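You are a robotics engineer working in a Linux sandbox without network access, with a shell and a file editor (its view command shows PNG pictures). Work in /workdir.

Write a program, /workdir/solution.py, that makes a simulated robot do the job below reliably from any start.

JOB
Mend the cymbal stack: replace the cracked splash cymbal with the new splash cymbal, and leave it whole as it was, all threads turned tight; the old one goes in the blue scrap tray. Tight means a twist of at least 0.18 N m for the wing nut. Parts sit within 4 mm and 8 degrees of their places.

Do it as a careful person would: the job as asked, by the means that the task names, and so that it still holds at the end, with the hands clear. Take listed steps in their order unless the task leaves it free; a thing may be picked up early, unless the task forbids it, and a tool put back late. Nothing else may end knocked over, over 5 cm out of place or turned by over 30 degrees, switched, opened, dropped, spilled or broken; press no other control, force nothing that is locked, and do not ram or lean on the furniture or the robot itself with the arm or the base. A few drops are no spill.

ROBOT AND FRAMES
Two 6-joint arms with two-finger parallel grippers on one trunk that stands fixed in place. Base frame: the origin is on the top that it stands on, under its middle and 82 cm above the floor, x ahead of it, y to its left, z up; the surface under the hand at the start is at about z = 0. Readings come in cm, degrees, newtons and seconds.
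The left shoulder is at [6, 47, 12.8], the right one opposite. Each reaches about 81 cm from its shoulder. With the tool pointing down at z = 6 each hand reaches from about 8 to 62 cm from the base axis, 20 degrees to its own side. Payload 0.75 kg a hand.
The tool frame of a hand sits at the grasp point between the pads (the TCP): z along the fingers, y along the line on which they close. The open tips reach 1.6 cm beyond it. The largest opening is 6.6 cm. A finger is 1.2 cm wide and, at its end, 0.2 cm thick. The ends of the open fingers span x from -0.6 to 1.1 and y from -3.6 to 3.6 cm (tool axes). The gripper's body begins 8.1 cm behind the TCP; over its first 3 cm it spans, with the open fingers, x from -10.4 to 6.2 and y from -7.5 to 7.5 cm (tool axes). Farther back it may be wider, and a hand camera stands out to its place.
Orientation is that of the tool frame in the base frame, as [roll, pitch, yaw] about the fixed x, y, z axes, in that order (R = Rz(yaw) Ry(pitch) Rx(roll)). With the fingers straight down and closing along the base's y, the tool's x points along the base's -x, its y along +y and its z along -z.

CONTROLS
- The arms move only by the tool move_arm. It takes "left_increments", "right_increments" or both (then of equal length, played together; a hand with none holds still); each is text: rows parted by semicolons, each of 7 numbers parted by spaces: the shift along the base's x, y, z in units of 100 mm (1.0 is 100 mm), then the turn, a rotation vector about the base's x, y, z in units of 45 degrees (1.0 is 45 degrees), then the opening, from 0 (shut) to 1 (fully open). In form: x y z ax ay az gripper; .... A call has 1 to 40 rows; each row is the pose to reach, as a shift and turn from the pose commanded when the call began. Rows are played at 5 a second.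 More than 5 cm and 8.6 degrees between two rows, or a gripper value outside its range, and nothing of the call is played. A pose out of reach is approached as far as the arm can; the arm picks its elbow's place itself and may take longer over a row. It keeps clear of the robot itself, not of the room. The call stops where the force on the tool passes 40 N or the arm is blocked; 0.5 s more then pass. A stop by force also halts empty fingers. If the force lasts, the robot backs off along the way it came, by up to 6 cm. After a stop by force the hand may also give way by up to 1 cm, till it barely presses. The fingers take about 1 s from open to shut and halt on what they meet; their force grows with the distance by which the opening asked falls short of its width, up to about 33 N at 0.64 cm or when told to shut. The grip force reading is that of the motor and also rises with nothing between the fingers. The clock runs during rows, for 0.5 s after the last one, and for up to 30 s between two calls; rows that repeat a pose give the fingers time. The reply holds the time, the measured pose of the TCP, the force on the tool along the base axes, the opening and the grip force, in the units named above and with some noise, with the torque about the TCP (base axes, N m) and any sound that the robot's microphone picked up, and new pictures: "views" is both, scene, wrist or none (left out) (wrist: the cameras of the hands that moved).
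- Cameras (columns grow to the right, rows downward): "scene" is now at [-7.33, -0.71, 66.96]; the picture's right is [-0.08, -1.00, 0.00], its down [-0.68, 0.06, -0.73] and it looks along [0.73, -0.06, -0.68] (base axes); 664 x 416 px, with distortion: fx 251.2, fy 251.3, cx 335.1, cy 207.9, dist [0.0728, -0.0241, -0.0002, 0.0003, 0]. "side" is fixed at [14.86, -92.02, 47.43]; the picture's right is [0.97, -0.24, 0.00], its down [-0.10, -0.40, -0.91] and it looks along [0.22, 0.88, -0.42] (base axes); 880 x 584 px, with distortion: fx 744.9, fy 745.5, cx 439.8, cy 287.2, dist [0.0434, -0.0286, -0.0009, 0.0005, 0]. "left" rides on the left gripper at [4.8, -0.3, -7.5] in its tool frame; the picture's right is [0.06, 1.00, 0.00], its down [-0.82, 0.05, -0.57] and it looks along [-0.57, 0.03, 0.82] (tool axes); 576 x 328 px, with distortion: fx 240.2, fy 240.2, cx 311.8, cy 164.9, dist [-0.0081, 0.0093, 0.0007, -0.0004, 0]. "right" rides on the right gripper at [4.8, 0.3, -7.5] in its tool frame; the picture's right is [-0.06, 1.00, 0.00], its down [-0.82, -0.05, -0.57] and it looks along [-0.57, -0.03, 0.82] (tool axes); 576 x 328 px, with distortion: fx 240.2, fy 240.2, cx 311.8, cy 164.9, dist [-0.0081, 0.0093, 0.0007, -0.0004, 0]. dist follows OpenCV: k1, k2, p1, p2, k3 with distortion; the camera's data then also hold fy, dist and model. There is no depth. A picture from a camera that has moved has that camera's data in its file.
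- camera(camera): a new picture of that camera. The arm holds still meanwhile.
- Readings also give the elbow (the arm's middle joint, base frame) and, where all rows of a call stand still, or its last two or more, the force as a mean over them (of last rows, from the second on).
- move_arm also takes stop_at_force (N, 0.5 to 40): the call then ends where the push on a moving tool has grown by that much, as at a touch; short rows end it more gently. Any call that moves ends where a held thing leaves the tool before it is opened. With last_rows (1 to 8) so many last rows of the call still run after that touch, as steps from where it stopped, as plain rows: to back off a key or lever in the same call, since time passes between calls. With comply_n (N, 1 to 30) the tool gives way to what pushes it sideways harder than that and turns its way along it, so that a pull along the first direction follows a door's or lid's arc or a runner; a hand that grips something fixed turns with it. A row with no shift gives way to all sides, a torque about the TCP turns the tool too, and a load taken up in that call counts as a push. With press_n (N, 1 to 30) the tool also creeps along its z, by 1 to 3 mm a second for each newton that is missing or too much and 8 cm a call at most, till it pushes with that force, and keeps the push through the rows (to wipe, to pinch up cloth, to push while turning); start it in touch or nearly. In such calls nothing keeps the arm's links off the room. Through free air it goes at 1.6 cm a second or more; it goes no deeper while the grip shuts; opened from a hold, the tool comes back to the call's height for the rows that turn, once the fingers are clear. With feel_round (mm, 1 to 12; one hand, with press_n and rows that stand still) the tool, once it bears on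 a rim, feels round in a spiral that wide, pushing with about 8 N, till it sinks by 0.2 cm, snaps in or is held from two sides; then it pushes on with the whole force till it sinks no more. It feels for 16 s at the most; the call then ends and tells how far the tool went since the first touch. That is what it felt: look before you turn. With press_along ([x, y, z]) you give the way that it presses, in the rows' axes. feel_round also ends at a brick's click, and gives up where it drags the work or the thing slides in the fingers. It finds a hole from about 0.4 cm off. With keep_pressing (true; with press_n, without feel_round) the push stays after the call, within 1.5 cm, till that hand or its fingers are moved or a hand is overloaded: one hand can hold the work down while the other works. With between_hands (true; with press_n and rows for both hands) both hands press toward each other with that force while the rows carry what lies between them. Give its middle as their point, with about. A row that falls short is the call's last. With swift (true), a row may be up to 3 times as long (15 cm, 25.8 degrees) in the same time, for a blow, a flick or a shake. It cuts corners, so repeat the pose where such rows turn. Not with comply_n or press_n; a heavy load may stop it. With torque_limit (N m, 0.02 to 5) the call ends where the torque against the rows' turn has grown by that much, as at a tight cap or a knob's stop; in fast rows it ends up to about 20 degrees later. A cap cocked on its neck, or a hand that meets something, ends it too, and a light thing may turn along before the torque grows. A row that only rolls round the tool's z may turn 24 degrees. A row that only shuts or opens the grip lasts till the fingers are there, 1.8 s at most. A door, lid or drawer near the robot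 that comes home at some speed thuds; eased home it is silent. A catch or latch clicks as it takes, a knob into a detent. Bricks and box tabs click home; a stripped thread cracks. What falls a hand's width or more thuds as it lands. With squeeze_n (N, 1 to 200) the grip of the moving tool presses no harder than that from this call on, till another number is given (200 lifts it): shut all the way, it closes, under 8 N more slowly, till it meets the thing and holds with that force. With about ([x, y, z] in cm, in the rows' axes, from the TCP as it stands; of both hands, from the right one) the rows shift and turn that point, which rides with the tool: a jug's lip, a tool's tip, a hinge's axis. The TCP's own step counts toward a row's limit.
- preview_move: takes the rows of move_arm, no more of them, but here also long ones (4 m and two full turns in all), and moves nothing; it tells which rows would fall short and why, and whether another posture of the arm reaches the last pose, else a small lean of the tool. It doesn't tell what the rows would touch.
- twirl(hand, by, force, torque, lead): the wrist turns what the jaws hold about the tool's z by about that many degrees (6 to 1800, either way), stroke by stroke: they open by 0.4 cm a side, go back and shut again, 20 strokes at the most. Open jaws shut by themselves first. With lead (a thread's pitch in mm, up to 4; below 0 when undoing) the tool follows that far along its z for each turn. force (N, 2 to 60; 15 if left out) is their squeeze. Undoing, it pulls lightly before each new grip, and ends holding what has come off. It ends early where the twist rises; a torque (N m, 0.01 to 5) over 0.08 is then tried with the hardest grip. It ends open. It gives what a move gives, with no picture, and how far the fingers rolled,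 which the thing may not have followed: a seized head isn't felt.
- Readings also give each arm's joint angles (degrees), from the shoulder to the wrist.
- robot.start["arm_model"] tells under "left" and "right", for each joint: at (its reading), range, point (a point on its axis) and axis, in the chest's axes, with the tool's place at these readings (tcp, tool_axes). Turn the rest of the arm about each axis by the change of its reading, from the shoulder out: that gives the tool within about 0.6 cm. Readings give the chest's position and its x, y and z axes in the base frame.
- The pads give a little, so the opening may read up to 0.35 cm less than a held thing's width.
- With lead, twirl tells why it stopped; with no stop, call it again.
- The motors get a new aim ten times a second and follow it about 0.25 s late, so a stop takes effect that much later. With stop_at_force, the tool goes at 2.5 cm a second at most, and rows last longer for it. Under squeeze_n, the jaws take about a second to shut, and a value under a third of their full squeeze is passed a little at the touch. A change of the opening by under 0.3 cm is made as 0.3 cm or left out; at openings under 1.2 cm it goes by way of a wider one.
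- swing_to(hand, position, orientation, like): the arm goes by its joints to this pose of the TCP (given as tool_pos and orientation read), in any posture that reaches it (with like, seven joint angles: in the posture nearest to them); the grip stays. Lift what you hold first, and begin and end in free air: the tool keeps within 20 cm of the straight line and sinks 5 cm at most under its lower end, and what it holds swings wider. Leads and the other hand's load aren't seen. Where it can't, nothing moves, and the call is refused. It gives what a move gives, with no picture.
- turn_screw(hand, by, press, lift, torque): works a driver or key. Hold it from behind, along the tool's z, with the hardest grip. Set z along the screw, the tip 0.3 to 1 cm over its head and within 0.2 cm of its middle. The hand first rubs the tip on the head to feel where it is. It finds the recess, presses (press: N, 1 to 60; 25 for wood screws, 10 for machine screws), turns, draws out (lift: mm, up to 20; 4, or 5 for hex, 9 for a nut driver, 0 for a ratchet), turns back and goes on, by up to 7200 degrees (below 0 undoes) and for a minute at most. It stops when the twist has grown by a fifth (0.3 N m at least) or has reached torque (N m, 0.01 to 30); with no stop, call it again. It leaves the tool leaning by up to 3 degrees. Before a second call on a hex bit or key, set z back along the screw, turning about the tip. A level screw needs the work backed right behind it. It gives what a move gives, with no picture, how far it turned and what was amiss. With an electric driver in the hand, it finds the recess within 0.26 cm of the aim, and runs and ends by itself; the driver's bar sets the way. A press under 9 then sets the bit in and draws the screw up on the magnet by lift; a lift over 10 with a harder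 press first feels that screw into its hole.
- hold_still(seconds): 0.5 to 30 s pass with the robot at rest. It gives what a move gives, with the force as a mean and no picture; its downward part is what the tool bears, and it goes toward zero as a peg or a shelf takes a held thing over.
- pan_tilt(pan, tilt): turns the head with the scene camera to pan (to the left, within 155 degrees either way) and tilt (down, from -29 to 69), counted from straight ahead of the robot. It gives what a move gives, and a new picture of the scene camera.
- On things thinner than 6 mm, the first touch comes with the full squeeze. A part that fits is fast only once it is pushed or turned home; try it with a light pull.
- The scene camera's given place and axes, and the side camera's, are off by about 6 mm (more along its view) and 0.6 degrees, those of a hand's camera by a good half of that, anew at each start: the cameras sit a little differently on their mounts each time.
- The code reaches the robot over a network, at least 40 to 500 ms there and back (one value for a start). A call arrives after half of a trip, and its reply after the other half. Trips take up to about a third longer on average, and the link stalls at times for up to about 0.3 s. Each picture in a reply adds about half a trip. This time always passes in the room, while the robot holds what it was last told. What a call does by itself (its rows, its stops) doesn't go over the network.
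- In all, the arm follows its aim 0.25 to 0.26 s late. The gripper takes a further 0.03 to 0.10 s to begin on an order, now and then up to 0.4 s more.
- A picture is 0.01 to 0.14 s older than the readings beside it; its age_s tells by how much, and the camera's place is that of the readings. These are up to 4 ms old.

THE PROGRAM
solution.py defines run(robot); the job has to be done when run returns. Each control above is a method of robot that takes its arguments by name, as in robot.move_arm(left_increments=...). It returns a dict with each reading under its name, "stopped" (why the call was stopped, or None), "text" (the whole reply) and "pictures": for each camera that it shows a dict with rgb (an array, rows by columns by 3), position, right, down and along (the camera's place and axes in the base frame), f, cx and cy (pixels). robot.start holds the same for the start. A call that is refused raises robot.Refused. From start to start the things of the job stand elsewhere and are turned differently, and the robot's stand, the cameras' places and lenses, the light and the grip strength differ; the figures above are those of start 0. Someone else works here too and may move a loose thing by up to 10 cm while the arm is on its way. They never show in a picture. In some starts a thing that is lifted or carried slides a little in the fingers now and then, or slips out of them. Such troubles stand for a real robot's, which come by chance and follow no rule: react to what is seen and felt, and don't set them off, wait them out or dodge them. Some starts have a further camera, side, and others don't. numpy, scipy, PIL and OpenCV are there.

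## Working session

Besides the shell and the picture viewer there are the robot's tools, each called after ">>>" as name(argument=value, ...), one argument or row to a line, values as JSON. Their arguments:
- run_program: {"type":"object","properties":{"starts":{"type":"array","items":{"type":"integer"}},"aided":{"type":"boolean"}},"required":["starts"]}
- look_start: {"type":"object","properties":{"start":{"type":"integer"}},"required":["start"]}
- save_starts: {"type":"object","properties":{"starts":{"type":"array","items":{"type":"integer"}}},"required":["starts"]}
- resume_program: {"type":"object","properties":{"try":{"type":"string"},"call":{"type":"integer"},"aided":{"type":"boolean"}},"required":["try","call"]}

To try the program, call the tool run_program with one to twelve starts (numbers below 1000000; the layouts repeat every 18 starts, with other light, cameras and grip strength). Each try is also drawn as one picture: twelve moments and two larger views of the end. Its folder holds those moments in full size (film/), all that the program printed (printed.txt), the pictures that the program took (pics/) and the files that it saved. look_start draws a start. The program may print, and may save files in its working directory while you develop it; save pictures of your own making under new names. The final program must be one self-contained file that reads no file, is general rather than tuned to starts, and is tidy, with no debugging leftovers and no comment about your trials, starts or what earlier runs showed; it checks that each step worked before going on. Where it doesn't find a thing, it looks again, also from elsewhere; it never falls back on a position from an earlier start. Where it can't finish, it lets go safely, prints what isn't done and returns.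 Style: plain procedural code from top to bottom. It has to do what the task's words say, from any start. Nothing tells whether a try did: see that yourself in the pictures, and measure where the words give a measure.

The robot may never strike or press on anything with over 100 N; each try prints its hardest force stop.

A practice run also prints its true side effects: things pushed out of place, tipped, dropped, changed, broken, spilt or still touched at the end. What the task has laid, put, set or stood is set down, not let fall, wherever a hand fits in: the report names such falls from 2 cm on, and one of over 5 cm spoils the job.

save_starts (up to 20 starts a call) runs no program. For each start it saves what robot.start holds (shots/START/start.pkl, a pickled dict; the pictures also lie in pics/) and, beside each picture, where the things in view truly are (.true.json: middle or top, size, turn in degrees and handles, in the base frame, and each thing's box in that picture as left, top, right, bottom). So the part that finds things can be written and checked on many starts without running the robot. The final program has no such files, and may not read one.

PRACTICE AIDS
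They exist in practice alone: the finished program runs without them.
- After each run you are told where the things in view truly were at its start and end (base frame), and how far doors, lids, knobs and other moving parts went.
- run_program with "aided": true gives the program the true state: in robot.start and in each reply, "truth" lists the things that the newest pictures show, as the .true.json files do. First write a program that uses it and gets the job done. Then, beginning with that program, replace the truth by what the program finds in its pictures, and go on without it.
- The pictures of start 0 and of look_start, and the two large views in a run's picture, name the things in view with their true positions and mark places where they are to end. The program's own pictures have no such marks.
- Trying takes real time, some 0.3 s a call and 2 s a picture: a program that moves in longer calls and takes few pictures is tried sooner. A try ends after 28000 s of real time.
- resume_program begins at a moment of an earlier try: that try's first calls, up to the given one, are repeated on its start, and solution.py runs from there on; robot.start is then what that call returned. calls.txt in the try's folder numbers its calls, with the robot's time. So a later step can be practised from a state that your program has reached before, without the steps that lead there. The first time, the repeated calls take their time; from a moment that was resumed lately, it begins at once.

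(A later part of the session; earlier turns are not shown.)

```bash
cd /workdir && cat src/d_see_parts.py src/f_find.py
```

```text
# ------------------------------------------------------------------------------------- the parts

def solid_of(corners):
    return SimpleNamespace(corners=corners, planes=np.unique(ConvexHull(corners).equations.round(4), axis=0))


def drum(radius, low, high):
    count = 12 + 4 * int(radius * 4)
    return solid_of(np.vstack([ring(np.eye(4), radius, height, count)[:, 0] for height in (low, high)]))


def circles(*sizes):
    return np.vstack([ring(np.eye(4), radius, height, 12 + 4 * int(radius * 4)) for radius, height in sizes])


def cymbal(name, shape, seat):
    rings = ((1, 0, 18), (0.65, 0.3, 12), (0.3, 0.6, 6), (0.01, 1, 1))
    hull = np.vstack([ring(np.eye(4), out * shape.radius, up * shape.height, count)[:, 0] for out, up, count in rings])
    return SimpleNamespace(name=name, seat=seat, hull=hull, is_cymbal=True, entry=shape.height - 0.1, **vars(shape))


def small_part(name, seat, solids, creases, squeeze):
    corners = np.vstack([solid.corners for solid in solids])
    radius, height = np.hypot(corners[:, 0], corners[:, 1]).max(), corners[:, 2].max()
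    hull = np.vstack([ring(np.eye(4), radius, z, 6)[:, 0] for z in (0, height)])
    return SimpleNamespace(name=name, seat=seat, hull=hull, is_cymbal=False, entry=0.0, radius=radius, height=height,
                           solids=solids, creases=creases, squeeze=squeeze)


def squashed(part, share):
    """The soft part as it looks when it is pressed to this share of its width."""
    solids = [solid_of(solid.corners * [1, share, 1]) for solid in part.solids]
    return small_part(part.name, part.seat, solids, part.creases * [1, share, 1], part.squeeze)


def set_up_parts(cell):
    """A part's frame has its origin under its middle and z along its hole; the nut's wings lie along y."""
    wings = [solid_of(np.array(list(product((-0.22, 0.22), (0.85 * side, 2.57 * side), (0.85, 2.7))))) for side in (1, -1)]
    cell.nut = small_part("wing nut", NUT_SEAT, [drum(1.6, 0, 0.35), drum(0.9, 0.35, 2.0)] + wings,
                          circles((0.9, 2.0), (0.42, 2.0), (0.42, 0)), squeeze=200)
    cell.felt = small_part("red felt", FELT_SEAT, [drum(1.7, 0, 2.4)],
                           circles((1.7, 0), (1.7, 2.4), (0.56, 0), (0.56, 2.4)), squeeze=2.5)
    cell.bell = cymbal("bell cymbal", BELL, BELL_RIM)
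    cell.cracked = cymbal("cracked splash", SPLASH, SPLASH_RIM)
    cell.new = cymbal("new splash", SPLASH, SPLASH_RIM)
    cell.parts = [cell.nut, cell.bell, cell.felt, cell.cracked, cell.new]
    cell.order = [cell.new, cell.felt, cell.bell, cell.nut]
    cell.tight = False


def on_board(cell, x, y, z):
    return cell.board @ pose_of((x, y, z))


def on_stand(cell, height):
    return on_board(cell, *cell.stand, height)


def lay_out(cell, board):
    """Puts all things where they belong on a board with this pose."""
    cell.board, cell.stand = board, np.zeros(2)
    cell.tray = on_board(cell, *TRAY_MIDDLE, 0)
    for part in cell.parts:
        part.pose = on_board(cell, *NEW_PEG, NEW_RIM) if part is cell.new else on_stand(cell, part.seat)
        part.last_place = part.pose[:3, 3]


def entry_of(cell, part):
    """Where the rod enters the part, counted from the rod's foot."""
    return carry(inverse(on_stand(cell, 0)) @ pose_now(cell, part), UP * part.entry)


def round_rod(cell, part):
    x, y, z = entry_of(cell, part)
    return np.hypot(x, y) < 0.7 and 5 < z < ROD_TOP - 0.4


def on_rod(cell, part):
    return part.pose is not None and round_rod(cell, part)


def stack_of(cell):
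    return sorted((part for part in cell.parts if on_rod(cell, part)), key=lambda part: part.seat)


def move_stand(cell, shift):
    """Notes that the loose stand has shifted on the board, with all that is on its rod."""
    trace("STAND", cell.stand, shift)  #dev
    for part in stack_of(cell):
        part.pose = shifted(part.pose, cell.board[:3, :2] @ shift)
    cell.stand = cell.stand + shift


def lean_of(part):
    return angle_between(part.pose[:3, 2], UP)


def in_tray(cell, part):
    if part.pose is None:
        return False
    pose = inverse(cell.tray) @ part.pose
    return np.abs(pose[:2, 3]).max() < 5 and pose[2, 3] < TRAY_FLOOR + 0.7 and angle_between(pose[:3, 2], UP) < 5


# ------------------------------------------------------------------------- finding the parts again

def fit_part(cell, view, part, guesses, spread, pivot=None, shape=None, search=True):
    """The pose near one of these at which the part lies on the picture's edges, and how well it does."""
    fits = []
    for searching, pose in product((False, True) if search else (False,), guesses):
        middle = carry(pose, UP * part.height / 2) if pivot is None else pivot
        for stage in (searching, False):
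            outline = unhidden(cell, view, outline_of(view, shape or part, pose), but=part)
            fit = fit_outline(view, outline, spread, middle, stage)
            pose = fit.pose = fit.motion @ pose
        fit.good = fit.share > (0.7 if part.is_cymbal else 0.5) and fit.count > 40
        fit.good &= part is not cell.felt or redness(view, carry(pose, UP * 1.6)) > 0.1
        fits.append(fit)
        if fit.good and fit.share > 0.93:
            break
    fit = max(fits, key=lambda fit: (fit.good, fit.share))
    trace("fit", part.name, carry(inverse(cell.board), fit.pose[:3, 3]), rotation_vector(fit.pose), share=fit.share, n=fit.count, miss=fit.miss)  #dev
    return fit


def redness(view, points):
    red, green, blue = np.moveaxis(sample(cv2.blur(view.shade, (5, 5)), project(view, points)), -1, 0)
    return (red - 2 * green + blue) / (red + 0.02)


def see_again(cell, view, part, shift=0.4, lean=2.0, guesses=None):
    """Corrects the pose of a resting part from a picture. Tells whether the part is there."""
    spread = spread_of(shift, shift, 0.2, lean, lean, 10 if part is cell.nut else 0.01)
    fit = fit_part(cell, view, part, guesses or [part.pose], spread)
    note(cell, "again", view, part, fit.pose)  #dev
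    if fit.good:
        part.pose, part.last_place = fit.pose, fit.pose[:3, 3]
    return fit.good


def see_held(cell, arm):
    """Measures how the part sits in the fingers: a cymbal from the head, the others from the hand."""
    part = arm.held
    view = look(cell, "scene" if part.is_cymbal else arm.name)
    tool = true_tool(arm)
    pivot, pose = carry(tool, UP * 0.6), tool @ part.in_hand
    fits = []
    for wide in (1, 3):
        sizes = (0.3, 0.1, 0.3, 2.0, 2.0, 1.0) if part.is_cymbal else (0.15, 0.03, 0.15, 0.7, 3.0, 1.0)
        spread = spread_of(*np.multiply(sizes, wide), axes=tool[:3, :3])
        shape = squashed(part, 0.92) if part is cell.felt else part
        fits.append(fit_part(cell, view, part, [pose], spread, pivot, shape))
        if fits[-1].share > 0.8:
            break
    fit = max(fits, key=lambda fit: fit.share)
    if part is cell.felt:
        fits = [fit_part(cell, view, part, [fit.pose], spread, pivot, squashed(part, share), search=False)
                for share in np.arange(0.83, 1.0, 0.02)]
        fit = min(fits, key=lambda fit: fit.miss)
    note(cell, "held", view, part, fit.pose)  #dev
    trace("held change", change_of(inverse(tool) @ fit.pose @ inverse(part.in_hand), part.in_hand[:3, 3]))  #dev
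    if fit.good:
        part.in_hand = inverse(tool) @ fit.pose
    return fit.good


def resting_axes(cell, part):
    """The ways in which the part may lie on a flat top, each with the height of its origin."""
    if part is cell.nut:
        return [(rotation(UP * spin), 0.0) for spin in range(0, 180, 15)]
    return [(np.eye(3), 0.0)]


def poses_on_rod(cell, part):
    spins = range(0, 180, 30) if part is cell.nut else [0]
    return [on_stand(cell, part.seat + rise) @ turning(UP * spin) for spin in spins for rise in (0, 0.7)]


def search_view(cell, view, part, around, reach):
    """Tries the part's outline at all places near this one and fits it at the likeliest."""
    field = edge_directions(view, 2.0)
    tile = np.array(list(product(np.arange(-3, 3, 0.3), np.arange(-3, 3, 0.3), [0.0])))
    steps = np.arange(-round(reach / 6), round(reach / 6) + 1) * 6
    guesses = []
    for middle in np.array(list(product(steps + around[0], steps + around[1], [0.0]))):
        places = middle + tile
        places[:, 2] = floor_under(cell, places)
        places = places[in_sight(view, places + UP)]
        if part is cell.felt and len(places):
            places = places[redness(view, places + UP * 1.6) > 0.1]
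        for axes, height in resting_axes(cell, part) if len(places) else []:
            outline = outline_of(view, part, pose_of(places.mean(axis=0) + UP * height, axes)) - places.mean(axis=0)
            outline = outline[::1 + len(outline) // 70]
            scores = agreement(field, *pixels_and_normals(view, outline + places[:, None, None])) / len(outline)
            guesses.append((scores.max(), pose_of(places[scores.argmax()] + UP * height, axes)))
    guesses.sort(key=lambda guess: -guess[0])
    trace("guesses", [(round(float(g[0]), 2), carry(inverse(cell.board), g[1][:3, 3]).round(1).tolist()) for g in guesses[:4]])  #dev
    return bool(guesses) and see_again(cell, view, part, 0.25, 1.0, [pose for score, pose in guesses[:4]])


def look_from(cell, arm, target, distance, turns=(0, 30, -30, 60, -60)):
    """A picture of the target by this hand's camera, or None if the hand cannot get there."""
    outward = azimuth_of(target - arm.points[0])
    for turn, pitch, roll in product(turns, (65, 80, 50, 35), (0, 180)):
        pose = aimed_at(target, tool_axes(outward + turn, pitch, roll), distance, 25)
        angles = angles_for(arm, pose)
        if angles is not None and clearance(cell, arm, angles) > 3:
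            travel(cell, arm, pose)
            return look(cell, arm.name)
    return None


def find_part(cell, part):
    """Looks for a part that is not where it was: on the rod, near its last place, then all over."""
    part.pose = None
    free = [arm for arm in cell.arms.values() if not arm.held]
    around = part.last_place * [1, 1, 0] + UP
    for arm in free:
        set_fingers(cell, arm, 1.0)
    stations = [(around, 28, (0, 30, -30)), (around, 30, (50, 70)), (around, 30, (-50, -70))]
    stations += [(on_board(cell, x, y, 1)[:3, 3], 32, (0, 30, -30)) for x in (-14, 4) for y in (0, -22, 22)]
    for target, distance, turns in stations:
        arm = min(free, key=lambda arm: np.linalg.norm(target - arm.points[0]))
        view = look_from(cell, arm, target, distance, turns)
        if view is None:
            continue
        if np.linalg.norm(around - on_stand(cell, 1)[:3, 3]) < 3:
            if see_again(cell, view, part, 0.15, 4, poses_on_rod(cell, part)) and on_rod(cell, part):
                return
            part.pose = None
        if search_view(cell, view, part, target, 18):
            return
    raise Unfinished(f"the {part.name} was not found again")


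def see_tray(cell):
    """Corrects the tray's pose from its blue patch in the head's picture. Tells how far it had moved, or None."""
    view = look(cell, "scene")
    red, green, blue = np.moveaxis(view.shade, -1, 0)
    view.shade = view.light = np.dstack([4 * np.clip((blue - red) / (blue + red + 0.05), 0.05, 0.25)] * 3)
    box = solid_of(np.array(list(product(*[(0.25 - TRAY_WIDTH / 2, TRAY_WIDTH / 2 - 0.25)] * 2, (MAT_TOP, TRAY_TOP)))))
    pose = cell.tray
    for shift, turn in ((4, 10), (0.6, 2)):
        outline = unhidden(cell, view, carry(pose, silhouette(carry(inverse(pose), view.pose[:3, 3]), box))[::2])
        fit = fit_outline(view, outline, spread_of(shift, shift, 0.01, 0.01, 0.01, turn), pose[:3, 3])
        pose = fit.motion @ pose
    trace("tray", difference(pose, cell.tray), share=fit.share, n=fit.count)  #dev
    if fit.share < 0.4 or fit.count < 40:
        return None
    before, cell.tray = cell.tray, pose
    return np.linalg.norm(pose[:3, 3] - before[:3, 3])
```

```bash
cd /workdir && cat src/c_room.py src/e_learn.py; cat devtrace.py | head -120
```

```text
# ---------------------------------------------------------------------- keeping clear of things

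# Points on the hand's surface in the tool frame: rail, cameras and wrist.
HAND_POINTS = np.array(
    [(x, y, z) for x in (-2.4, 2.4) for y in (-7.5, -3.7, 0, 3.7, 7.5) for z in (-7.9, -10.9)]
    + [(x, y, z) for x in (-10.4, -7) for y in (-2.5, 2.5) for z in (-9, -14.5)]
    + [(6.2, y, z) for y in (-1.3, 1.3) for z in (-7, -10)]
    + [(x, y, z) for x in (-3.2, 3.2) for y in (-3, 3) for z in (-14, -18, -22)], float)
# Sections through a finger: z, the span along x, and the thickness outward from the pad.
FINGER_SECTIONS = np.array([(-6.2, -2.4, 2.6, 2.5), (-4.2, -2.0, 3.0, 2.5), (-1.5, -1.4, 1.8, 1.3), (1.7, -0.45, 0.95, 0.25)])
FINGER = np.array([(np.interp(z, *FINGER_SECTIONS.T[[0, x]]), out * np.interp(z, *FINGER_SECTIONS.T[[0, 3]]), z)
                   for z in (1.7, 0.7, -0.4, -1.5, -2.8, -4.2, -6.2) for x in (1, 2) for out in (0, 1)])


def finger_points(width, side):
    return (FINGER + [0, width / 2, 0]) * [1, side, 1]


def cylinder_gap(points, middle, radius, low, high):
    across = np.hypot(points[:, 0] - middle[0], points[:, 1] - middle[1]) - radius
    along = np.maximum(low - points[:, 2], points[:, 2] - high)
    return np.where((across > 0) & (along > 0), np.hypot(across, along), np.maximum(across, along))


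def rod_gap(points, first, last, radius):
    share = np.clip((points - first) @ (last - first) / np.sum((last - first) ** 2), 0, 1)
    return np.linalg.norm(points - first - share[:, None] * (last - first), axis=1) - radius


def part_gap(part, points):
    local = carry(inverse(part.pose), points)
    out = np.hypot(local[:, 0], local[:, 1])
    top = np.interp(out, [3.0, 4.5, part.radius], [part.height, 0.6 * part.height, 0.2]) if part.is_cymbal else part.height
    return cylinder_gap(local, (0, 0), part.radius, 0, top)


def hand_points(arm, tool, fingers=True):
    points = [HAND_POINTS]
    if fingers:
        points += [finger_points(max(arm.width, 6.6 * arm.opening), side) for side in (1, -1)]
        if arm.held:
            points.append(carry(arm.held.in_hand, arm.held.hull))
    return carry(tool, np.vstack(points))


def things_gap(cell, points, but=None):
    """How far these points stay from the stand, the pegs, the tray's walls and the parts."""
    local = carry(inverse(cell.board), points)
    gaps = [cylinder_gap(local, cell.stand, 6.6, 0, 3.5), cylinder_gap(local, cell.stand, 0.6, 0, ROD_TOP),
            cylinder_gap(local, NEW_PEG, 1.6, 0, 7.5), cylinder_gap(local, SPARE_PEG, 1.6, 0, 6.5)]
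    x, y, z = carry(inverse(cell.tray), points).T
    gaps.append(np.maximum(np.abs(np.maximum(np.abs(x), np.abs(y)) - TRAY_WIDTH / 2 + 0.1) - 0.2, z - TRAY_TOP))
    gaps += [part_gap(part, points) for part in cell.parts if part.pose is not None and part is not but]
    return min(gap.min() for gap in gaps)


def floor_under(cell, points):
    in_tray = np.abs(carry(inverse(cell.tray), points)[..., :2]).max(axis=-1) < TRAY_WIDTH / 2
    on_mat = (np.abs(carry(inverse(cell.board), points)[..., :2] - MAT_MIDDLE) < np.array(MAT_SIZE) / 2).all(axis=-1)
    return np.where(in_tray, TRAY_FLOOR, np.where(on_mat, MAT_TOP, 0.0))


def room_gap(cell, points):
    """How far these points stay from the table, the things on it, the leaflet, the wall and the mast."""
    x, y, z = carry(inverse(cell.board), points).T
    gaps = [z - MAT_TOP, rod_gap(points, np.zeros(3), cell.mast_top, 3.0), cylinder_gap(points, (0, 0), 5.5, 0, 9),
            np.maximum.reduce([0.83 * (13 - x) + 0.55 * z, z - 27, np.abs(y) - 34]), 33 - x]
    gaps += [cylinder_gap(points, arm.points[0], 11, 0, 9) for arm in cell.arms.values()]
    return min(things_gap(cell, points), *(gap.min() for gap in gaps))


def clearance(cell, arm, angles, fingers=True):
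    """The least room that the arm has at these angles; joints near a limit count as little room."""
    tool = true_tool(arm, angles)
    points = hand_points(arm, tool, fingers)
    joints = chain(arm, angles)[1]
    gaps = [room_gap(cell, points), room_gap(cell, joints[2:5]) - 3.5,
            rod_gap(points, joints[0], joints[1], 5.0).min(), rod_gap(points, joints[1], joints[2], 3.5).min(),
            (angles[4] - 12) / 2, (117 - angles[4]) / 2, (angles[2] - 20) / 2, (158 - angles[2]) / 2,
            (angles - arm.limits[:, 0]).min() / 2, (arm.limits[:, 1] - angles).min() / 2]
    other = other_arm(cell, arm)
    joints = chain(other, other.angles)[1]
    gaps += [rod_gap(points, joints[i], joints[j], 4.5).min() for i, j in ((1, 2), (2, 4))]
    others = hand_points(other, true_tool(other), fingers)
    gaps.append(np.sqrt(((points[:, None] - others) ** 2).sum(axis=2).min()) - 2)
    return min(gaps)


def other_arm(cell, arm):
    return cell.arms["left" if arm.name == "right" else "right"]


def line_is_clear(cell, arm, first, last, least):
    """The line keeps 2.5 cm of room; near an end, no less than that end has."""
    count = int(np.abs((last - first) * [1, 1, 1, 0.5, 0.5, 0.3]).max() / 2.5) + 2
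    for k in sorted(range(1, count), key=lambda k: k % 4):
        wanted = min(2.5, least[0] - 0.2 + 0.3 * k, least[1] - 0.2 + 0.3 * (count - k))
        if clearance(cell, arm, first + (last - first) * k / count) < wanted:
            return False
    return True


def route(cell, arm, goal):
    """Corners in joint space of a clear way to the goal, or None."""
    first = arm.angles
    room = clearance(cell, arm, first), clearance(cell, arm, goal)
    if line_is_clear(cell, arm, first, goal, room):
        return [goal]
    chance = np.random.default_rng(0)
    ends = [[], []]
    for attempt in range(400):
        via = between(true_tool(arm, first), true_tool(arm, goal), chance.uniform(-0.1, 1.1))
        via = nudge(np.r_[chance.normal([0, 0, 8], 5), chance.normal(0, 12, 3)], via[:3, 3]) @ via
        via = angles_for(arm, via) if attempt % 2 else first + (goal - first) * chance.uniform() + chance.normal(
            [0, -8, -8, 0, 0, 0], 15)
        if via is None or clearance(cell, arm, via) < 3:
            continue
        reached = line_is_clear(cell, arm, first, via, (room[0], 3)), line_is_clear(cell, arm, via, goal, (3, room[1]))
        if all(reached):
            return [via, goal]
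        for end in (0, 1):
            if reached[end]:
                ends[end].append(via)
                for partner in ends[1 - end][:3]:
                    if line_is_clear(cell, arm, via, partner, (3, 3)):
                        return [via, partner, goal] if end == 0 else [partner, via, goal]
    return None


def travel(cell, arm, pose, opening=None):
    """Takes the tool to the pose by a clear way."""
    for attempt in range(3):
        if not arm.in_step:
            get_in_step(cell, arm)
        goal = angles_for(arm, pose)
        corners = None if goal is None else route(cell, arm, goal)
        if corners is None:
            trace("no route", arm.angles, goal, clearance(cell, arm, arm.angles), goal is not None and clearance(cell, arm, goal))  #dev
            break
        step = 2.0 if arm.held else 3.0
        path = sum((in_rows(arm, a, b, step) for a, b in zip([arm.angles] + corners, corners)), [])
        stopped = play(cell, arm, path, opening)
        if not stopped and np.linalg.norm(true_tool(arm)[:3, 3] - pose[:3, 3]) < 1.5:
            return
    raise Missed(f"the {arm.name} arm finds no clear way")


# ----------------------------------------------------- finding the board, learning the arms' errors

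def mat_outline(cell):
    return rectangle(on_board(cell, *MAT_MIDDLE, 0), MAT_SIZE, MAT_TOP - 0.08, 28)


def landmarks(cell, view):
    """The edges of the mat and the rims of the cymbals that rest at known places."""
    mat = mat_outline(cell)
    mat = mat[~behind_disc(view.pose[:3, 3], mat[:, 0], cell.tray @ pose_of(UP * TRAY_TOP), 13.5)]
    rims = [ring(part.pose, part.radius) for part in cell.parts if part.is_cymbal and part.pose is not None]
    return unhidden(cell, view, np.vstack([mat] + rims))


def find_board_in(cell, view):
    """Looks for the stack's two rims on a grid of places, then for the board's turn about them."""
    field = edge_directions(view, 2.0)
    rims = np.vstack([ring(np.eye(4), BELL.radius, BELL_RIM, 30), ring(np.eye(4), SPLASH.radius, SPLASH_RIM, 30)])
    places = np.array(list(product(np.arange(12, 60, 0.7), np.arange(-35, 35, 0.7), [0.0])))
    scores = agreement(field, *pixels_and_normals(view, rims + places[:, None, None]))
    guesses = []
    for _ in range(4):
        place = places[scores.argmax()]
        scores[np.linalg.norm(places - place, axis=1) < 4] = -np.inf
        for yaw in np.arange(-45, 45, 1.0):
            lay_out(cell, pose_of(place, rotation(UP * yaw)))
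            guesses.append((agreement(field, *pixels_and_normals(view, landmarks(cell, view))), cell.board))
    lay_out(cell, max(guesses, key=lambda guess: guess[0])[1])
    fit = fit_outline(view, landmarks(cell, view), spread_of(0.6, 0.6, 0.6, 0.6, 0.6, 1.0), cell.board[:3, 3])
    if fit.share < 0.6 or fit.count < 150:
        return False
    seen = fit.motion @ cell.board
    levelling = turning(np.degrees(cross(seen[:3, 2], UP)), view.pose[:3, 3])
    cell.head_error = shifted(levelling, -UP * (levelling @ seen)[2, 3])
    lay_out(cell, cell.head_error @ seen)
    view.pose = cell.head_error @ view.pose
    return True


def find_board(cell):
    for pan, tilt in ((0, 55), (15, 50), (-15, 50), (0, 42), (0, 65)):
        take_readings(cell, cell.robot.pan_tilt(pan=pan, tilt=tilt))
        cell.head_error = np.eye(4)
        view = look(cell, "scene")
        cell.mast_top = view.pose[:3, 3] - [2, 0, 0]
        if find_board_in(cell, view):
            return view
    raise Unfinished("the cymbal stack was not found")


def camera_slope(arm, angles, pivot):
    """How the camera moves with each of the arm's errors, as a motion about the pivot."""
    back = inverse(true_camera(arm, angles, arm.errors))
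    return np.column_stack([change_of(true_camera(arm, angles, arm.errors + 1e-3 * e) @ back, pivot) / 1e-3
                            for e in np.eye(len(ERROR_SIZE))])


# What a single picture's pose may differ by from the arm's model.
JITTER = spread_of(0.04, 0.04, 0.04, 0.08, 0.08, 0.08)


def refit_errors(arm):
    for _ in range(3):
        information, pull = np.diag(ERROR_SIZE ** -2.0), -arm.errors / ERROR_SIZE ** 2
        for angles, camera, pivot, weight in arm.sightings:
            miss = change_of(camera @ inverse(true_camera(arm, angles, arm.errors)), pivot)
            slope = camera_slope(arm, angles, pivot)
            trust = 1 / (1 + miss @ weight @ miss / 40) if len(arm.sightings) > 3 else 1
            information += trust * slope.T @ weight @ slope
            pull += trust * slope.T @ weight @ miss
        arm.errors, arm.spread = arm.errors + np.linalg.solve(information, pull), np.linalg.inv(information)


def learn_from(cell, arm, view):
    """Fits a hand camera's picture to the landmarks and improves the arm's model with it."""
    pivot = true_tool(arm, view.angles)[:3, 3]
    slope = camera_slope(arm, view.angles, pivot)
    spread = slope @ arm.spread @ slope.T + 16 * JITTER
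    for stage in range(2):
        fit = fit_outline(view, landmarks(cell, view), spread * (1, 4)[stage], pivot, search=stage == 0)
        if fit.share < 0.65 or fit.count < 80:
            view.pose = true_camera(arm, view.angles, arm.errors)
            print("rejected", fit.share, fit.count)  #dev
            return False
        view.pose = inverse(fit.motion) @ view.pose
    weight = np.linalg.inv(np.linalg.inv(fit.information + 1e-3 * np.eye(6)) + JITTER)
    trace("learn", arm.name, miss=change_of(view.pose @ inverse(true_camera(arm, view.angles, arm.errors)), pivot), share=fit.share, count=fit.count)  #dev
    arm.sightings.append((view.angles, view.pose, pivot, weight))
    refit_errors(arm)
    return True


def aimed_at(target, axes, distance, aside=20.0):
    """The tool pose with these axes whose camera sees the target above the fingertips."""
    sight = axes @ [-np.sin(np.radians(aside)), 0, np.cos(np.radians(aside))]
    return pose_of(target - distance * sight - axes @ [4.8, 0, -7.5], axes)


def rest_pose(arm):
    return pose_of((24, 37 * arm.side, 30), tool_axes(0, 90, 0))


def learn_arm(cell, arm):
    """Looks at the cymbals from many postures, like those that the work needs."""
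    stack = on_board(cell, 0, 0, 7)[:3, 3]
    outward = azimuth_of(stack - arm.points[0])
    inward = -90 * arm.side
    beside = on_board(cell, *(NEW_PEG if arm.side > 0 else (0, -8)), 5)[:3, 3]
    stations = [(stack, (outward, 75, 0), 30), (stack, (outward, 85, 100), 22), (stack, (outward, 85, -100), 22),
                (stack, (inward, 55, 90), 24), (stack, (inward, 30, 90 * -arm.side), 28),
                (beside, (inward, 40, 90 * -arm.side), 26), (beside, (inward, 45, 90 * arm.side), 24),
                (stack, (inward, 35, 90 * arm.side), 24), (stack, (outward, 60, 160), 24),
                (stack, (outward + 40 * arm.side, 65, 0), 22)]
    for target, (azimuth, pitch, roll), distance in stations:
        for farther, lean in product((0, 4, 8), (0, -12, 12, -25)):
            pose = aimed_at(target, tool_axes(azimuth, pitch + lean, roll), distance + farther)
            angles = angles_for(arm, pose)
            if angles is not None and clearance(cell, arm, angles) > 3.5:
                travel(cell, arm, pose)
                learn_from(cell, arm, look(cell, arm.name))
                break
    if len(arm.sightings) < 5:
        raise Unfinished(f"the {arm.name} hand's camera does not make out the cymbals")


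import pickle, copy, numpy as np, cv2
np.set_printoptions(precision=2,suppress=True,linewidth=200)
__all__=['trace','Logged','truth_of','snap','dump']
STATE={'n':0,'f':None,'t':0,'truth':{},'k':0}
def fmt(v):
    if isinstance(v,np.ndarray): return np.array2string(v.astype(float),precision=2,suppress_small=True,max_line_width=400).replace('\n','')
    if isinstance(v,(float,np.floating)): return f'{v:.2f}'
    return str(v)
def trace(*a,**k):
    if STATE['f'] is None: STATE['f']=open('trace.txt','w')
    print(STATE['n'],f"t{STATE['t']:.0f}",*[fmt(v) for v in a],*[f'{n}={fmt(v)}' for n,v in k.items()],file=STATE['f'],flush=True)
def truth_of(name): return STATE['truth'].get(name)
def dump(tag,obj):
    pickle.dump(obj,open(f"d_{STATE['n']:04d}_{tag}.pkl",'wb'))
def snap(tag,view,pixels=None):
    im=(np.clip(view.shade,0,1)[:,:,::-1]*255).astype(np.uint8); im=cv2.resize(im,None,fx=2,fy=2,interpolation=cv2.INTER_CUBIC)
    if pixels is not None:
        for u,v in np.reshape(pixels,(-1,2)):
            if abs(u)<3000 and abs(v)<3000: cv2.circle(im,(int(round(2*u+.5)),int(round(2*v+.5))),1,(255,0,255),-1)
    STATE['k']+=1; cv2.imwrite(f"s_{STATE['n']:04d}_{STATE['k']}_{tag}.jpg",im)
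class Logged:
    def __init__(s,robot):
        s._r=robot; s.start=robot.start; s.Refused=robot.Refused
        s._f=open('log.pkl','wb'); s._dump('start',{},robot.start)
    def _dump(s,name,kw,r):
        d={k:v for k,v in r.items() if k!='pictures'}
        d['pictures']={c:{a:b for a,b in p.items() if a!='rgb'} for c,p in r.get('pictures',{}).items()}
        STATE['t']=r.get('time_s',STATE['t'])
        if 'left_joint angles' in r: STATE['q']=(r['left_joint angles'],r['right_joint angles'])
        if r.get('pictures'):
            for t in r.get('truth') or []: STATE['truth'][t['name']]=t
        if r.get('stopped'): trace('STOPPED',name,r['stopped'])
        extra=[l for l in r['text'].splitlines() if not l.startswith(('left_','right_','chest','head','time_s','taken','left joints allow','right joints allow'))]
        if extra and not r.get('stopped'): trace('TEXT',name,' | '.join(extra)[:400])
        pickle.dump((STATE['n'],name,kw,d),s._f); s._f.flush()
    def __getattr__(s,name):
        def call(**kw):
            STATE['n']+=1
            r=getattr(s._r,name)(**kw); s._dump(name,kw,r); return r
        return call
__all__+=['checkpoint','restore']
def checkpoint(cell,tag):
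    d={k:v for k,v in vars(cell).items() if k not in('robot','reply')}
    if tag=='step':
        return pickle.dump((STATE['n'],d,STATE['q'],STATE.get('S')),open(f"c_{STATE['n']}_{STATE['t']:.1f}.pkl",'wb'))
    pickle.dump((STATE['n'],d),open(f"c_{tag}.pkl",'wb')); trace('CHECKPOINT',tag)
__all__+=['resumed']
def resumed(cell):
    import glob
    start=cell.robot.start
    if start['time_s']<1: return False
    found=[pickle.load(open(f,'rb')) for f in sorted(glob.glob("/workdir/runs/*/c_[0-9]*_*.pkl"))[::-1] if -.3<start['time_s']-float(f.split('_')[-1][:-4])<3]
    n,d,q,S=min(found,key=lambda c:round(sum(np.abs(c[1]['arms'][h].angles-np.array(a)[[0,1,3,4,5,6]]).sum() for h,a in zip(('left','right'),STATE['q']))))
    STATE['n']=n
    if S is not None: STATE['S']=S
    vars(cell).update(d); cell.reply=start
    vars(cell).setdefault('stand',np.zeros(2)); vars(cell).setdefault('tight',False); vars(cell).setdefault('order',[cell.new,cell.felt,cell.bell,cell.nut])
    return True
def restore(robot,run,tag):
    from types import SimpleNamespace
    n,d=pickle.load(open(f"/workdir/runs/{run}/c_{tag}.pkl",'rb')); STATE['n']=n
    return SimpleNamespace(robot=Logged(robot),reply=robot.start,**d)
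__all__+=['note']
NAMES={'wing nut':'wing nut','red felt':'thick felt','bell cymbal':'bell cymbal','cracked splash':'cracked splash cymbal','new splash':'new splash cymbal'}
def note(cell,tag,view,part,pose):
    t=STATE['truth'].get(NAMES[part.name]); st=STATE['truth'].get('cymbal stand')
    if 'S' not in STATE and st: STATE['S']=np.array([*st['centre'][:2],0])
    if t and 'S' in STATE:
        true=np.array(t['centre'])-STATE['S']
        est=None if pose is None else pose[:3,3]+pose[:3,2]*(part.height/2+.02)-cell.board[:3,3]
        trace('NOTE',tag,part.name,'true',true,'tilt',t.get('tilt'),'yaw',t.get('yaw'),'err',None if est is None else est-true)
    v=dict(vars(view)); v['shade']=(v['shade']*255).round().astype(np.uint8); del v['light']
    STATE['k']+=1
    pickle.dump((v,part.name,pose,t,cell.board),open(f"n_{STATE['n']:04d}_{STATE['k']}_{tag}.pkl",'wb'))
```

```bash
cd /workdir && cat src/d_see.py; cat xt.py; cat build.py; cat mk tr
```

```text
# ------------------------------------------------------------------------------------ seeing

def given_pose(picture):
    return pose_of(picture["position"], axes_from(picture["along"], np.asarray(picture["right"], float)))


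def view_of(picture, pose):
    shade = picture["rgb"].astype(np.float32) / 255
    return SimpleNamespace(
        pose=pose, focal=np.array([picture["f"], picture.get("fy", picture["f"])]),
        middle=np.array([picture["cx"], picture["cy"]]), lens=np.asarray(picture.get("dist", np.zeros(5)), float),
        shade=cv2.GaussianBlur(shade, (0, 0), 0.7), light=cv2.GaussianBlur(shade ** 2.2, (0, 0), 0.7),
        covered=np.zeros(shade.shape[:2], np.uint8))


def project(view, points):
    x, y, z = np.moveaxis(carry(inverse(view.pose), points), -1, 0)
    x, y = x / np.maximum(z, 0.01), y / np.maximum(z, 0.01)
    k1, k2, p1, p2, k3 = view.lens
    r2 = np.minimum(x * x + y * y, 3.0)
    scale = 1 + r2 * (k1 + r2 * (k2 + r2 * k3))
    bent = [x * scale + 2 * p1 * x * y + p2 * (r2 + 2 * x * x), y * scale + p1 * (r2 + 2 * y * y) + 2 * p2 * x * y]
    return np.stack(bent, axis=-1) * view.focal + view.middle


def ray_through(view, pixel):
    flat = cv2.undistortPoints(((np.asarray(pixel, float) - view.middle) / view.focal).reshape(1, 1, 2),
                               np.eye(3), view.lens)
    return view.pose[:3, :3] @ unit(np.r_[flat.ravel(), 1])


def point_at_height(view, pixel, height):
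    ray = ray_through(view, pixel)
    return view.pose[:3, 3] + ray * (height - view.pose[2, 3]) / ray[2]


def cover(view, points, margin):
    """Marks the part of the picture that these points span as not to be used."""
    points = points[carry(inverse(view.pose), points)[:, 2] > 0.8]
    if len(points) > 2:
        hull = cv2.convexHull(np.clip(project(view, points), -3000, 3000).round().astype(np.int32))
        cv2.fillConvexPoly(view.covered, hull, 1)
        cv2.polylines(view.covered, [hull], True, 1, 2 * margin)


def cover_robot(cell, view, own=None):
    for arm in cell.arms.values():
        tool = true_tool(arm)
        for side in (1, -1):
            cover(view, carry(tool, finger_points(arm.width, side)), 4 if arm is own else 2)
        if arm is not own:
            cover(view, carry(tool, HAND_POINTS[:20]), 2)
            cover(view, carry(tool, HAND_POINTS[20:]), 2)
            joints = chain(arm, arm.angles)[1]
            box = 3.0 * np.array(list(product((-1, 1), repeat=3)))
            for first, last in ((1, 2), (2, 4)):
                cover(view, np.vstack([joints[first] + box, joints[last] + box]), 2)


def look(cell, name):
    """A new picture, with the camera's true pose as well as it is known."""
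    picture = cell.robot.camera(camera=name)["pictures"][name]
    arm = cell.arms.get(name)
    if arm:
        read = given_pose(picture) @ inverse(arm.mount)
        miss = difference(read, chain(arm, arm.angles)[0])
        slope = jacobian(arm, arm.angles)
        arm.angles = arm.angles + np.linalg.solve(slope.T @ slope + 0.01 * np.eye(6), slope.T @ miss)
        view = view_of(picture, true_camera(arm, arm.angles, arm.errors))
        view.angles = arm.angles
    else:
        view = view_of(picture, cell.head_error @ given_pose(picture))
    cover_robot(cell, view, arm)
    return view


def sample(image, pixels):
    flat = pixels.reshape(-1, 2).astype(np.float32)
    padded = np.vstack([flat, np.zeros((-len(flat) % 1000, 2), np.float32)]).reshape(-1, 1000, 2)
    values = cv2.remap(image, padded, None, cv2.INTER_LINEAR, borderMode=cv2.BORDER_CONSTANT)
    return values.reshape(len(padded) * 1000, -1)[:len(flat)].reshape(*pixels.shape[:-1], -1)


def in_sight(view, points):
    pixels = project(view, points)
    size = np.array(view.covered.shape[::-1])
    seen = ((pixels > 3) & (pixels < size - 4)).all(axis=-1) & (carry(inverse(view.pose), points)[..., 2] > 1)
    columns, rows = np.moveaxis(np.clip(pixels, 0, size - 1).round().astype(int), -1, 0)
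    return seen & (view.covered[rows, columns] == 0)


# An outline is an array of points on edges, each paired with a point a little farther along.

def ring(pose, radius, height=0.0, count=90):
    angles = np.linspace(0, 2 * np.pi, count, endpoint=False)[:, None] + [0, 0.01 / radius]
    return carry(pose, np.stack([radius * np.cos(angles), radius * np.sin(angles), height + 0 * angles], axis=-1))


def segment(first, last, count):
    first, last = np.asarray(first, float), np.asarray(last, float)
    shares = (np.arange(count)[:, None] + 0.5) / count + [0, 0.01 / np.linalg.norm(last - first)]
    return first + shares[..., None] * (last - first)


def rectangle(pose, size, height, count):
    x, y = size[0] / 2, size[1] / 2
    sides = [segment((x * s, -y * s, height), (x * s, y * s, height), count) for s in (1, -1)]
    sides += [segment((x * s, y * s, height), (-x * s, y * s, height), count) for s in (1, -1)]
    return carry(pose, np.vstack(sides))


def behind_disc(eye, points, pose, radius):
    eye, points = carry(inverse(pose), eye), carry(inverse(pose), points)
    share = -eye[2] / (points[:, 2] - eye[2] + 1e-9)
    hits = eye + share[:, None] * (points - eye)
    return (share > 0) & (share < 0.99) & (np.hypot(hits[:, 0], hits[:, 1]) < radius)


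def behind_solid(eye, points, solid):
    rate = (points - eye) @ solid.planes[:, :3].T
    share = -(solid.planes[:, :3] @ eye + solid.planes[:, 3] + 0.04) / (rate + 1e-12)
    return np.where(rate < 0, share, 0).max(axis=1) < np.minimum(np.where(rate < 0, 1, share).min(axis=1), 1)


def behind_part(eye, points, part, pose):
    if part.is_cymbal:
        return behind_disc(eye, points, pose, part.radius) | behind_disc(
            eye, points, pose @ pose_of(UP * 0.7 * part.height), 3.2)
    eye, points = carry(inverse(pose), eye), carry(inverse(pose), points)
    return np.any([behind_solid(eye, points, solid) for solid in part.solids], axis=0)


def unhidden(cell, view, outline, but=None):
    """Drops the points that lie behind a part."""
    for part in cell.parts:
        pose = pose_now(cell, part)
        if pose is not None and part is not but:
            outline = outline[~behind_part(view.pose[:3, 3], outline[:, 0], part, pose)]
    return outline


def silhouette(eye, solid):
    rays = solid.corners - eye
    flat = rays @ axes_from(rays.mean(axis=0), np.array([0.31, 0.57, 0.76]))
    loop = solid.corners[ConvexHull(flat[:, :2] / flat[:, 2:]).vertices]
    return np.vstack([segment(a, b, 1 + int(np.linalg.norm(b - a) / 0.25)) for a, b in zip(loop, np.roll(loop, 1, axis=0))])


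def outline_of(view, part, pose):
    """The edges that the part would show at this pose."""
    if part.is_cymbal:
        return ring(pose, part.radius, count=150)
    eye = carry(inverse(pose), view.pose[:3, 3])
    edges = np.vstack([silhouette(eye, solid) for solid in part.solids] + [part.creases])
    edges = edges[np.sort(np.unique((edges[:, 0] / 0.08).round(), axis=0, return_index=True)[1])]
    return carry(pose, edges[~behind_part(eye, edges[:, 0], part, np.eye(4))])


def holder_of(cell, part):
    return next((arm for arm in cell.arms.values() if arm.held is part), None)


def pose_now(cell, part):
    holder = holder_of(cell, part)
    return true_tool(holder) @ part.in_hand if holder else part.pose


def pixels_and_normals(view, outline):
    pixels = project(view, outline)
    along = pixels[..., 1, :] - pixels[..., 0, :]
    along /= np.linalg.norm(along, axis=-1, keepdims=True) + 1e-12
    return pixels[..., 0, :], along[..., ::-1] * [1, -1]


def edge_directions(view, blur):
    """Per pixel, the doubled direction of the edge there, as a vector of length up to 1."""
    tone = cv2.GaussianBlur(np.log(view.shade + 0.08), (0, 0), blur)
    gx, gy = cv2.Sobel(tone, -1, 1, 0) / 8, cv2.Sobel(tone, -1, 0, 1) / 8
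    energy = (gx * gx + gy * gy).sum(axis=2)
    gain = np.minimum(np.sqrt(energy) * blur / 0.12, 1) / (energy + 1e-9) * (view.covered == 0)
    return np.dstack([(gx * gx - gy * gy).sum(axis=2) * gain, 2 * (gx * gy).sum(axis=2) * gain]).astype(np.float32)


def agreement(field, pixels, normals):
    """How well outlines (along the last axis) lie on edges of their own direction."""
    found = sample(field, pixels)
    x, y = normals[..., 0], normals[..., 1]
    along = found[..., 0] * (x * x - y * y) + found[..., 1] * 2 * x * y
    return (along + along * along / (np.linalg.norm(found, axis=-1) + 1e-6) - 0.5 * np.linalg.norm(found, axis=-1)).sum(-1)


def moved_points(points, changes, pivot):
    """The points after each of many small motions."""
    turns = np.radians(changes[:, 3:]).reshape(-1, *[1] * (points.ndim - 1), 3)
    once = np.cross(turns, points - pivot)
    return points + changes[:, :3].reshape(turns.shape) + once + np.cross(turns, once) / 2


def search_outline(view, outline, spread, pivot):
    """The motion, among many likely ones, that lays the outline best on the picture's edges."""
    chance = np.random.default_rng(0)
    outline = outline[::max(1, len(outline) // 160)]
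    root = np.linalg.cholesky(spread + 1e-8 * np.eye(6))
    draws = chance.normal(size=(2500, 6)) * 1.2
    for blur, width in ((3.5, 0.35), (2.5, 0.18), (2.0, 0.08), (1.5, 0)):
        scores = agreement(edge_directions(view, blur),
                           *pixels_and_normals(view, moved_points(outline, draws @ root.T, pivot)))
        best = draws[np.argsort(0.1 * (draws ** 2).sum(axis=1) - scores)[:25]]
        draws = np.vstack([best, np.repeat(best, 24, axis=0) + chance.normal(size=(600, 6)) * width])
    return root @ best[0]


def nearest_edges(view, pixels, normals, reach):
    """The offset along each normal to the best edge within reach, and that edge's contrast."""
    offsets = np.arange(-reach - 1, reach + 1.01, 0.5)
    line = pixels[:, None] + offsets[:, None] * normals[:, None]
    beside = normals[:, None, ::-1] * [1, -1]
    light = sum(sample(view.light, line + k * beside) for k in (-1.2, 0, 1.2)) / 3
    steps = np.linalg.norm(light[:, 2:] - light[:, :-2], axis=2)
    contrast = steps / (np.linalg.norm(light[:, 1:-1], axis=2) + 0.02)
    peak = (steps[:, 1:-1] >= steps[:, :-2]) & (steps[:, 1:-1] >= steps[:, 2:])
    merit = peak * (np.minimum(contrast, 0.2) + 0.1 * contrast)[:, 1:-1] * np.exp(-0.5 * (offsets[2:-2] / reach) ** 2)
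    best, rows = merit.argmax(axis=1) + 1, np.arange(len(pixels))
    a, b, c = steps[rows, best - 1], steps[rows, best], steps[rows, best + 1]
    fine = np.clip(0.25 * (a - c) / np.minimum(a - 2 * b + c, -1e-9), -0.5, 0.5)
    return offsets[best + 1] + fine, contrast[rows, best] * (merit.max(axis=1) > 0)


def fit_outline(view, outline, spread, pivot, search=True):
    """Moves the outline onto the picture's edges; spread is the covariance of likely motions.

    Returns the motion, the information that the picture gives on it, and the share and the
    number of the visible points that then lie on an edge.
    """
    change = search_outline(view, outline, spread, pivot) if search and len(outline) else np.zeros(6)
    prior = np.linalg.inv(spread + 1e-8 * np.eye(6))
    for reach, tolerance in ((5, 2.0), (4, 1.5), (3, 1.0), (2, 0.6), (2, 0.4), (2, 0.4), (2, 0.4)):
        moved = carry(nudge(change, pivot), outline)
        moved = moved[in_sight(view, moved[:, 0])]
        if len(moved) < 12:
            return SimpleNamespace(motion=np.eye(4), information=np.zeros((6, 6)), share=0.0, count=0, miss=1.0)
        pixels, normals = pixels_and_normals(view, moved)
        offsets, contrast = nearest_edges(view, pixels, normals, reach)
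        nudged = project(view, moved_points(moved[:, 0], 1e-3 * np.eye(6), pivot + change[:3]))
        slope = ((nudged - pixels) * normals).sum(axis=2).T / 1e-3
        step = np.zeros(6)
        for _ in range(4):
            weights = np.minimum(contrast / 0.1, 1) ** 2 / (1 + ((offsets - slope @ step) / tolerance) ** 2) / tolerance
            information = slope.T @ (weights[:, None] * slope)
            step = np.linalg.solve(information + prior, slope.T @ (weights * offsets) - prior @ change)
        change = change + step
    on_edge = (np.abs(offsets) < 0.9) & (contrast > 0.05)
    return SimpleNamespace(motion=nudge(change, pivot), information=information, share=on_edge.mean(),
                           count=on_edge.sum(), miss=np.minimum(np.abs(offsets), 1).mean())


def spread_of(*sizes, axes=np.eye(3)):
    turn = np.kron(np.eye(2), axes)
    return turn @ np.diag(np.array(sizes, float) ** 2) @ turn.T


def where(cell,tag):
    if not truth_of('wing nut'): return
    look(cell,nut_arm(cell).name); t=truth_of('wing nut'); b=truth_of('bell cymbal'); s=truth_of('cymbal stand')
    trace('WHERE',tag,t['yaw'],'d %.0f'%((t['yaw']-azimuth_of(cell.nut.pose[:3,1])+90)%180-90),t['centre'],'bell',b['centre'],b['foot_top_z'],b['yaw'],b['tilt'],'stand',s['centre'],s['yaw'])
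"""build.py job.py [final]: joins src/a..y and the given run part into solution.py"""
import sys, glob, re
parts=[open(f).read() for f in sorted(glob.glob('/workdir/src/[a-y]_*.py'))]+[open(sys.argv[1]).read()]
text=''.join(parts)
if len(sys.argv)>2:
    text=''.join(l for l in text.splitlines(True) if not l.rstrip().endswith('#dev'))
else:
    text=text.replace('import numpy as np\n','import numpy as np\nimport sys; sys.path.insert(0,"/workdir")\nfrom devtrace import *\n',1)
open('/workdir/solution.py' if len(sys.argv)<4 else sys.argv[3],'w').write(text)
#!/bin/bash
cd /workdir; cat xt.py src/z_run.py > /tmp/job.py; python build.py /tmp/job.py && python -c "import ast;ast.parse(open('solution.py').read())" && python -m pyflakes solution.py 2>/dev/null | grep -v "devtrace\|may be undefined"
exit 0
#!/bin/bash
# tr RUN [grep pattern] [width]
d=/workdir/runs/$1; [ -d $d ] || d=$(ls -d /workdir/runs/$1* | head -1)
grep -E "${2:-STEP|MISSED|LOST|STOP|TEXT|failed|no route}" $d/trace.txt | sed 's/np.float64//g; s/ cymbal//g; s/ splash//g; s/wing //g; s/red //g' | cut -c1-${3:-230}
```

```bash
cd /workdir && for d in runs/057_start* runs/056_start*; do echo $d; grep -E " pull " $d/trace.txt | cut -c1-80 | head -5; done; cat st.py
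```

```text
runs/057_start11
140 t352 pull 0.34 [ 0.7  1.1 -1.9]
runs/057_start12
136 t328 pull 0.88 [-7.  13.2 -4.8]
runs/057_start13
144 t321 pull 0.79 [-6.7 12.6 -3.9]
runs/057_start14
146 t343 pull 0.70 [-2.1  2.8 -4.1]
runs/057_start15
135 t330 pull 0.77 [ -8.1 -10.1  -5. ]
runs/057_start17
139 t319 pull 0.89 [-2.1  1.6 -4.2]
runs/057_start4
146 t326 pull 0.58 [-3.8  7.7 -3.5]
runs/057_start5
139 t379 pull 0.51 [-3.8  8.6 -4. ]
runs/057_start6
139 t334 pull 0.46 [-3.  -7.2 -4. ]
runs/057_start7
145 t319 pull 0.28 [-3.3  8.5 -3.9]
156 t338 pull 0.68 [ 0.8 -0.4 -2.6]
runs/057_start8
136 t318 pull 0.79 [ -5.8 -10.7  -4.7]
runs/057_start9
143 t311 pull 0.21 [ 0.4  1.  -5.4]
153 t328 pull 0.43 [-2.3 -3.7 -4. ]
runs/056_start1
137 t339 pull 0.53 [-1.7  1.3 -4.4]
runs/056_start10
142 t356 pull 0.38 [-0.7  0.3 -2. ]
155 t381 pull 0.60 [-0.6 -0.4 -5.7]
runs/056_start14
141 t334 pull 0.30 [-2.   2.9 -5.2]
154 t357 pull 0.36 [ 0.6 -1.7 -6.7]
167 t381 pull 0.56 [-2.7  4.3 -3.9]
runs/056_start2
149 t332 pull 0.65 [-4.2  7.7 -5.1]
runs/056_start3
141 t311 pull 0.45 [-5.  -6.7 -4.3]
156 t334 pull 0.92 [-7.3 -8.1 -4.5]
runs/056_start4
140 t318 pull 0.54 [-3.8  8.  -4. ]
import sys,glob,re,numpy as np
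np.set_printoptions(precision=2,suppress=True,linewidth=200)
# per run: largest held changes per part, moved parts, entries
for d in sorted(sum((glob.glob(f'runs/{p}*') for p in sys.argv[1:]),[])):
    L=open(d+'/trace.txt').read().splitlines(); name=None; out={}; ent=[]; last={}; moved=[]
    vec=lambda s:[np.array(x.split(),float) for x in re.findall(r'\[([^\]]*)\]',s)]
    for l in L:
        w=l.split()
        if w[2]=='NOTE':
            name=w[5] if w[4] in('wing','red') else w[4]
            v=vec(l)
            if w[3]=='again':
                if name in last and v[0][2]<4 and last[name][2]<4 and np.linalg.norm(v[0]-last[name])>.3: moved.append((w[0],name,v[0]-last[name]))
                last[name]=v[0]
        elif w[2]=='held':
            v=vec(l)[0]; out.setdefault(name,[]).append('%.1f/%.0f'%(np.linalg.norm(v[:3]),np.linalg.norm(v[3:])))
        elif w[2]=='entry': ent.append(name[:3]+'%.1f'%vec(l)[0][2])
    print(d[5:],' '.join(k[:3]+':'+max(v,key=lambda s:float(s.split('/')[0])+float(s.split('/')[1])/10) for k,v in out.items()),'|',*ent,'|',*moved,'| nudges',sum(' push ' in l for l in L))
```

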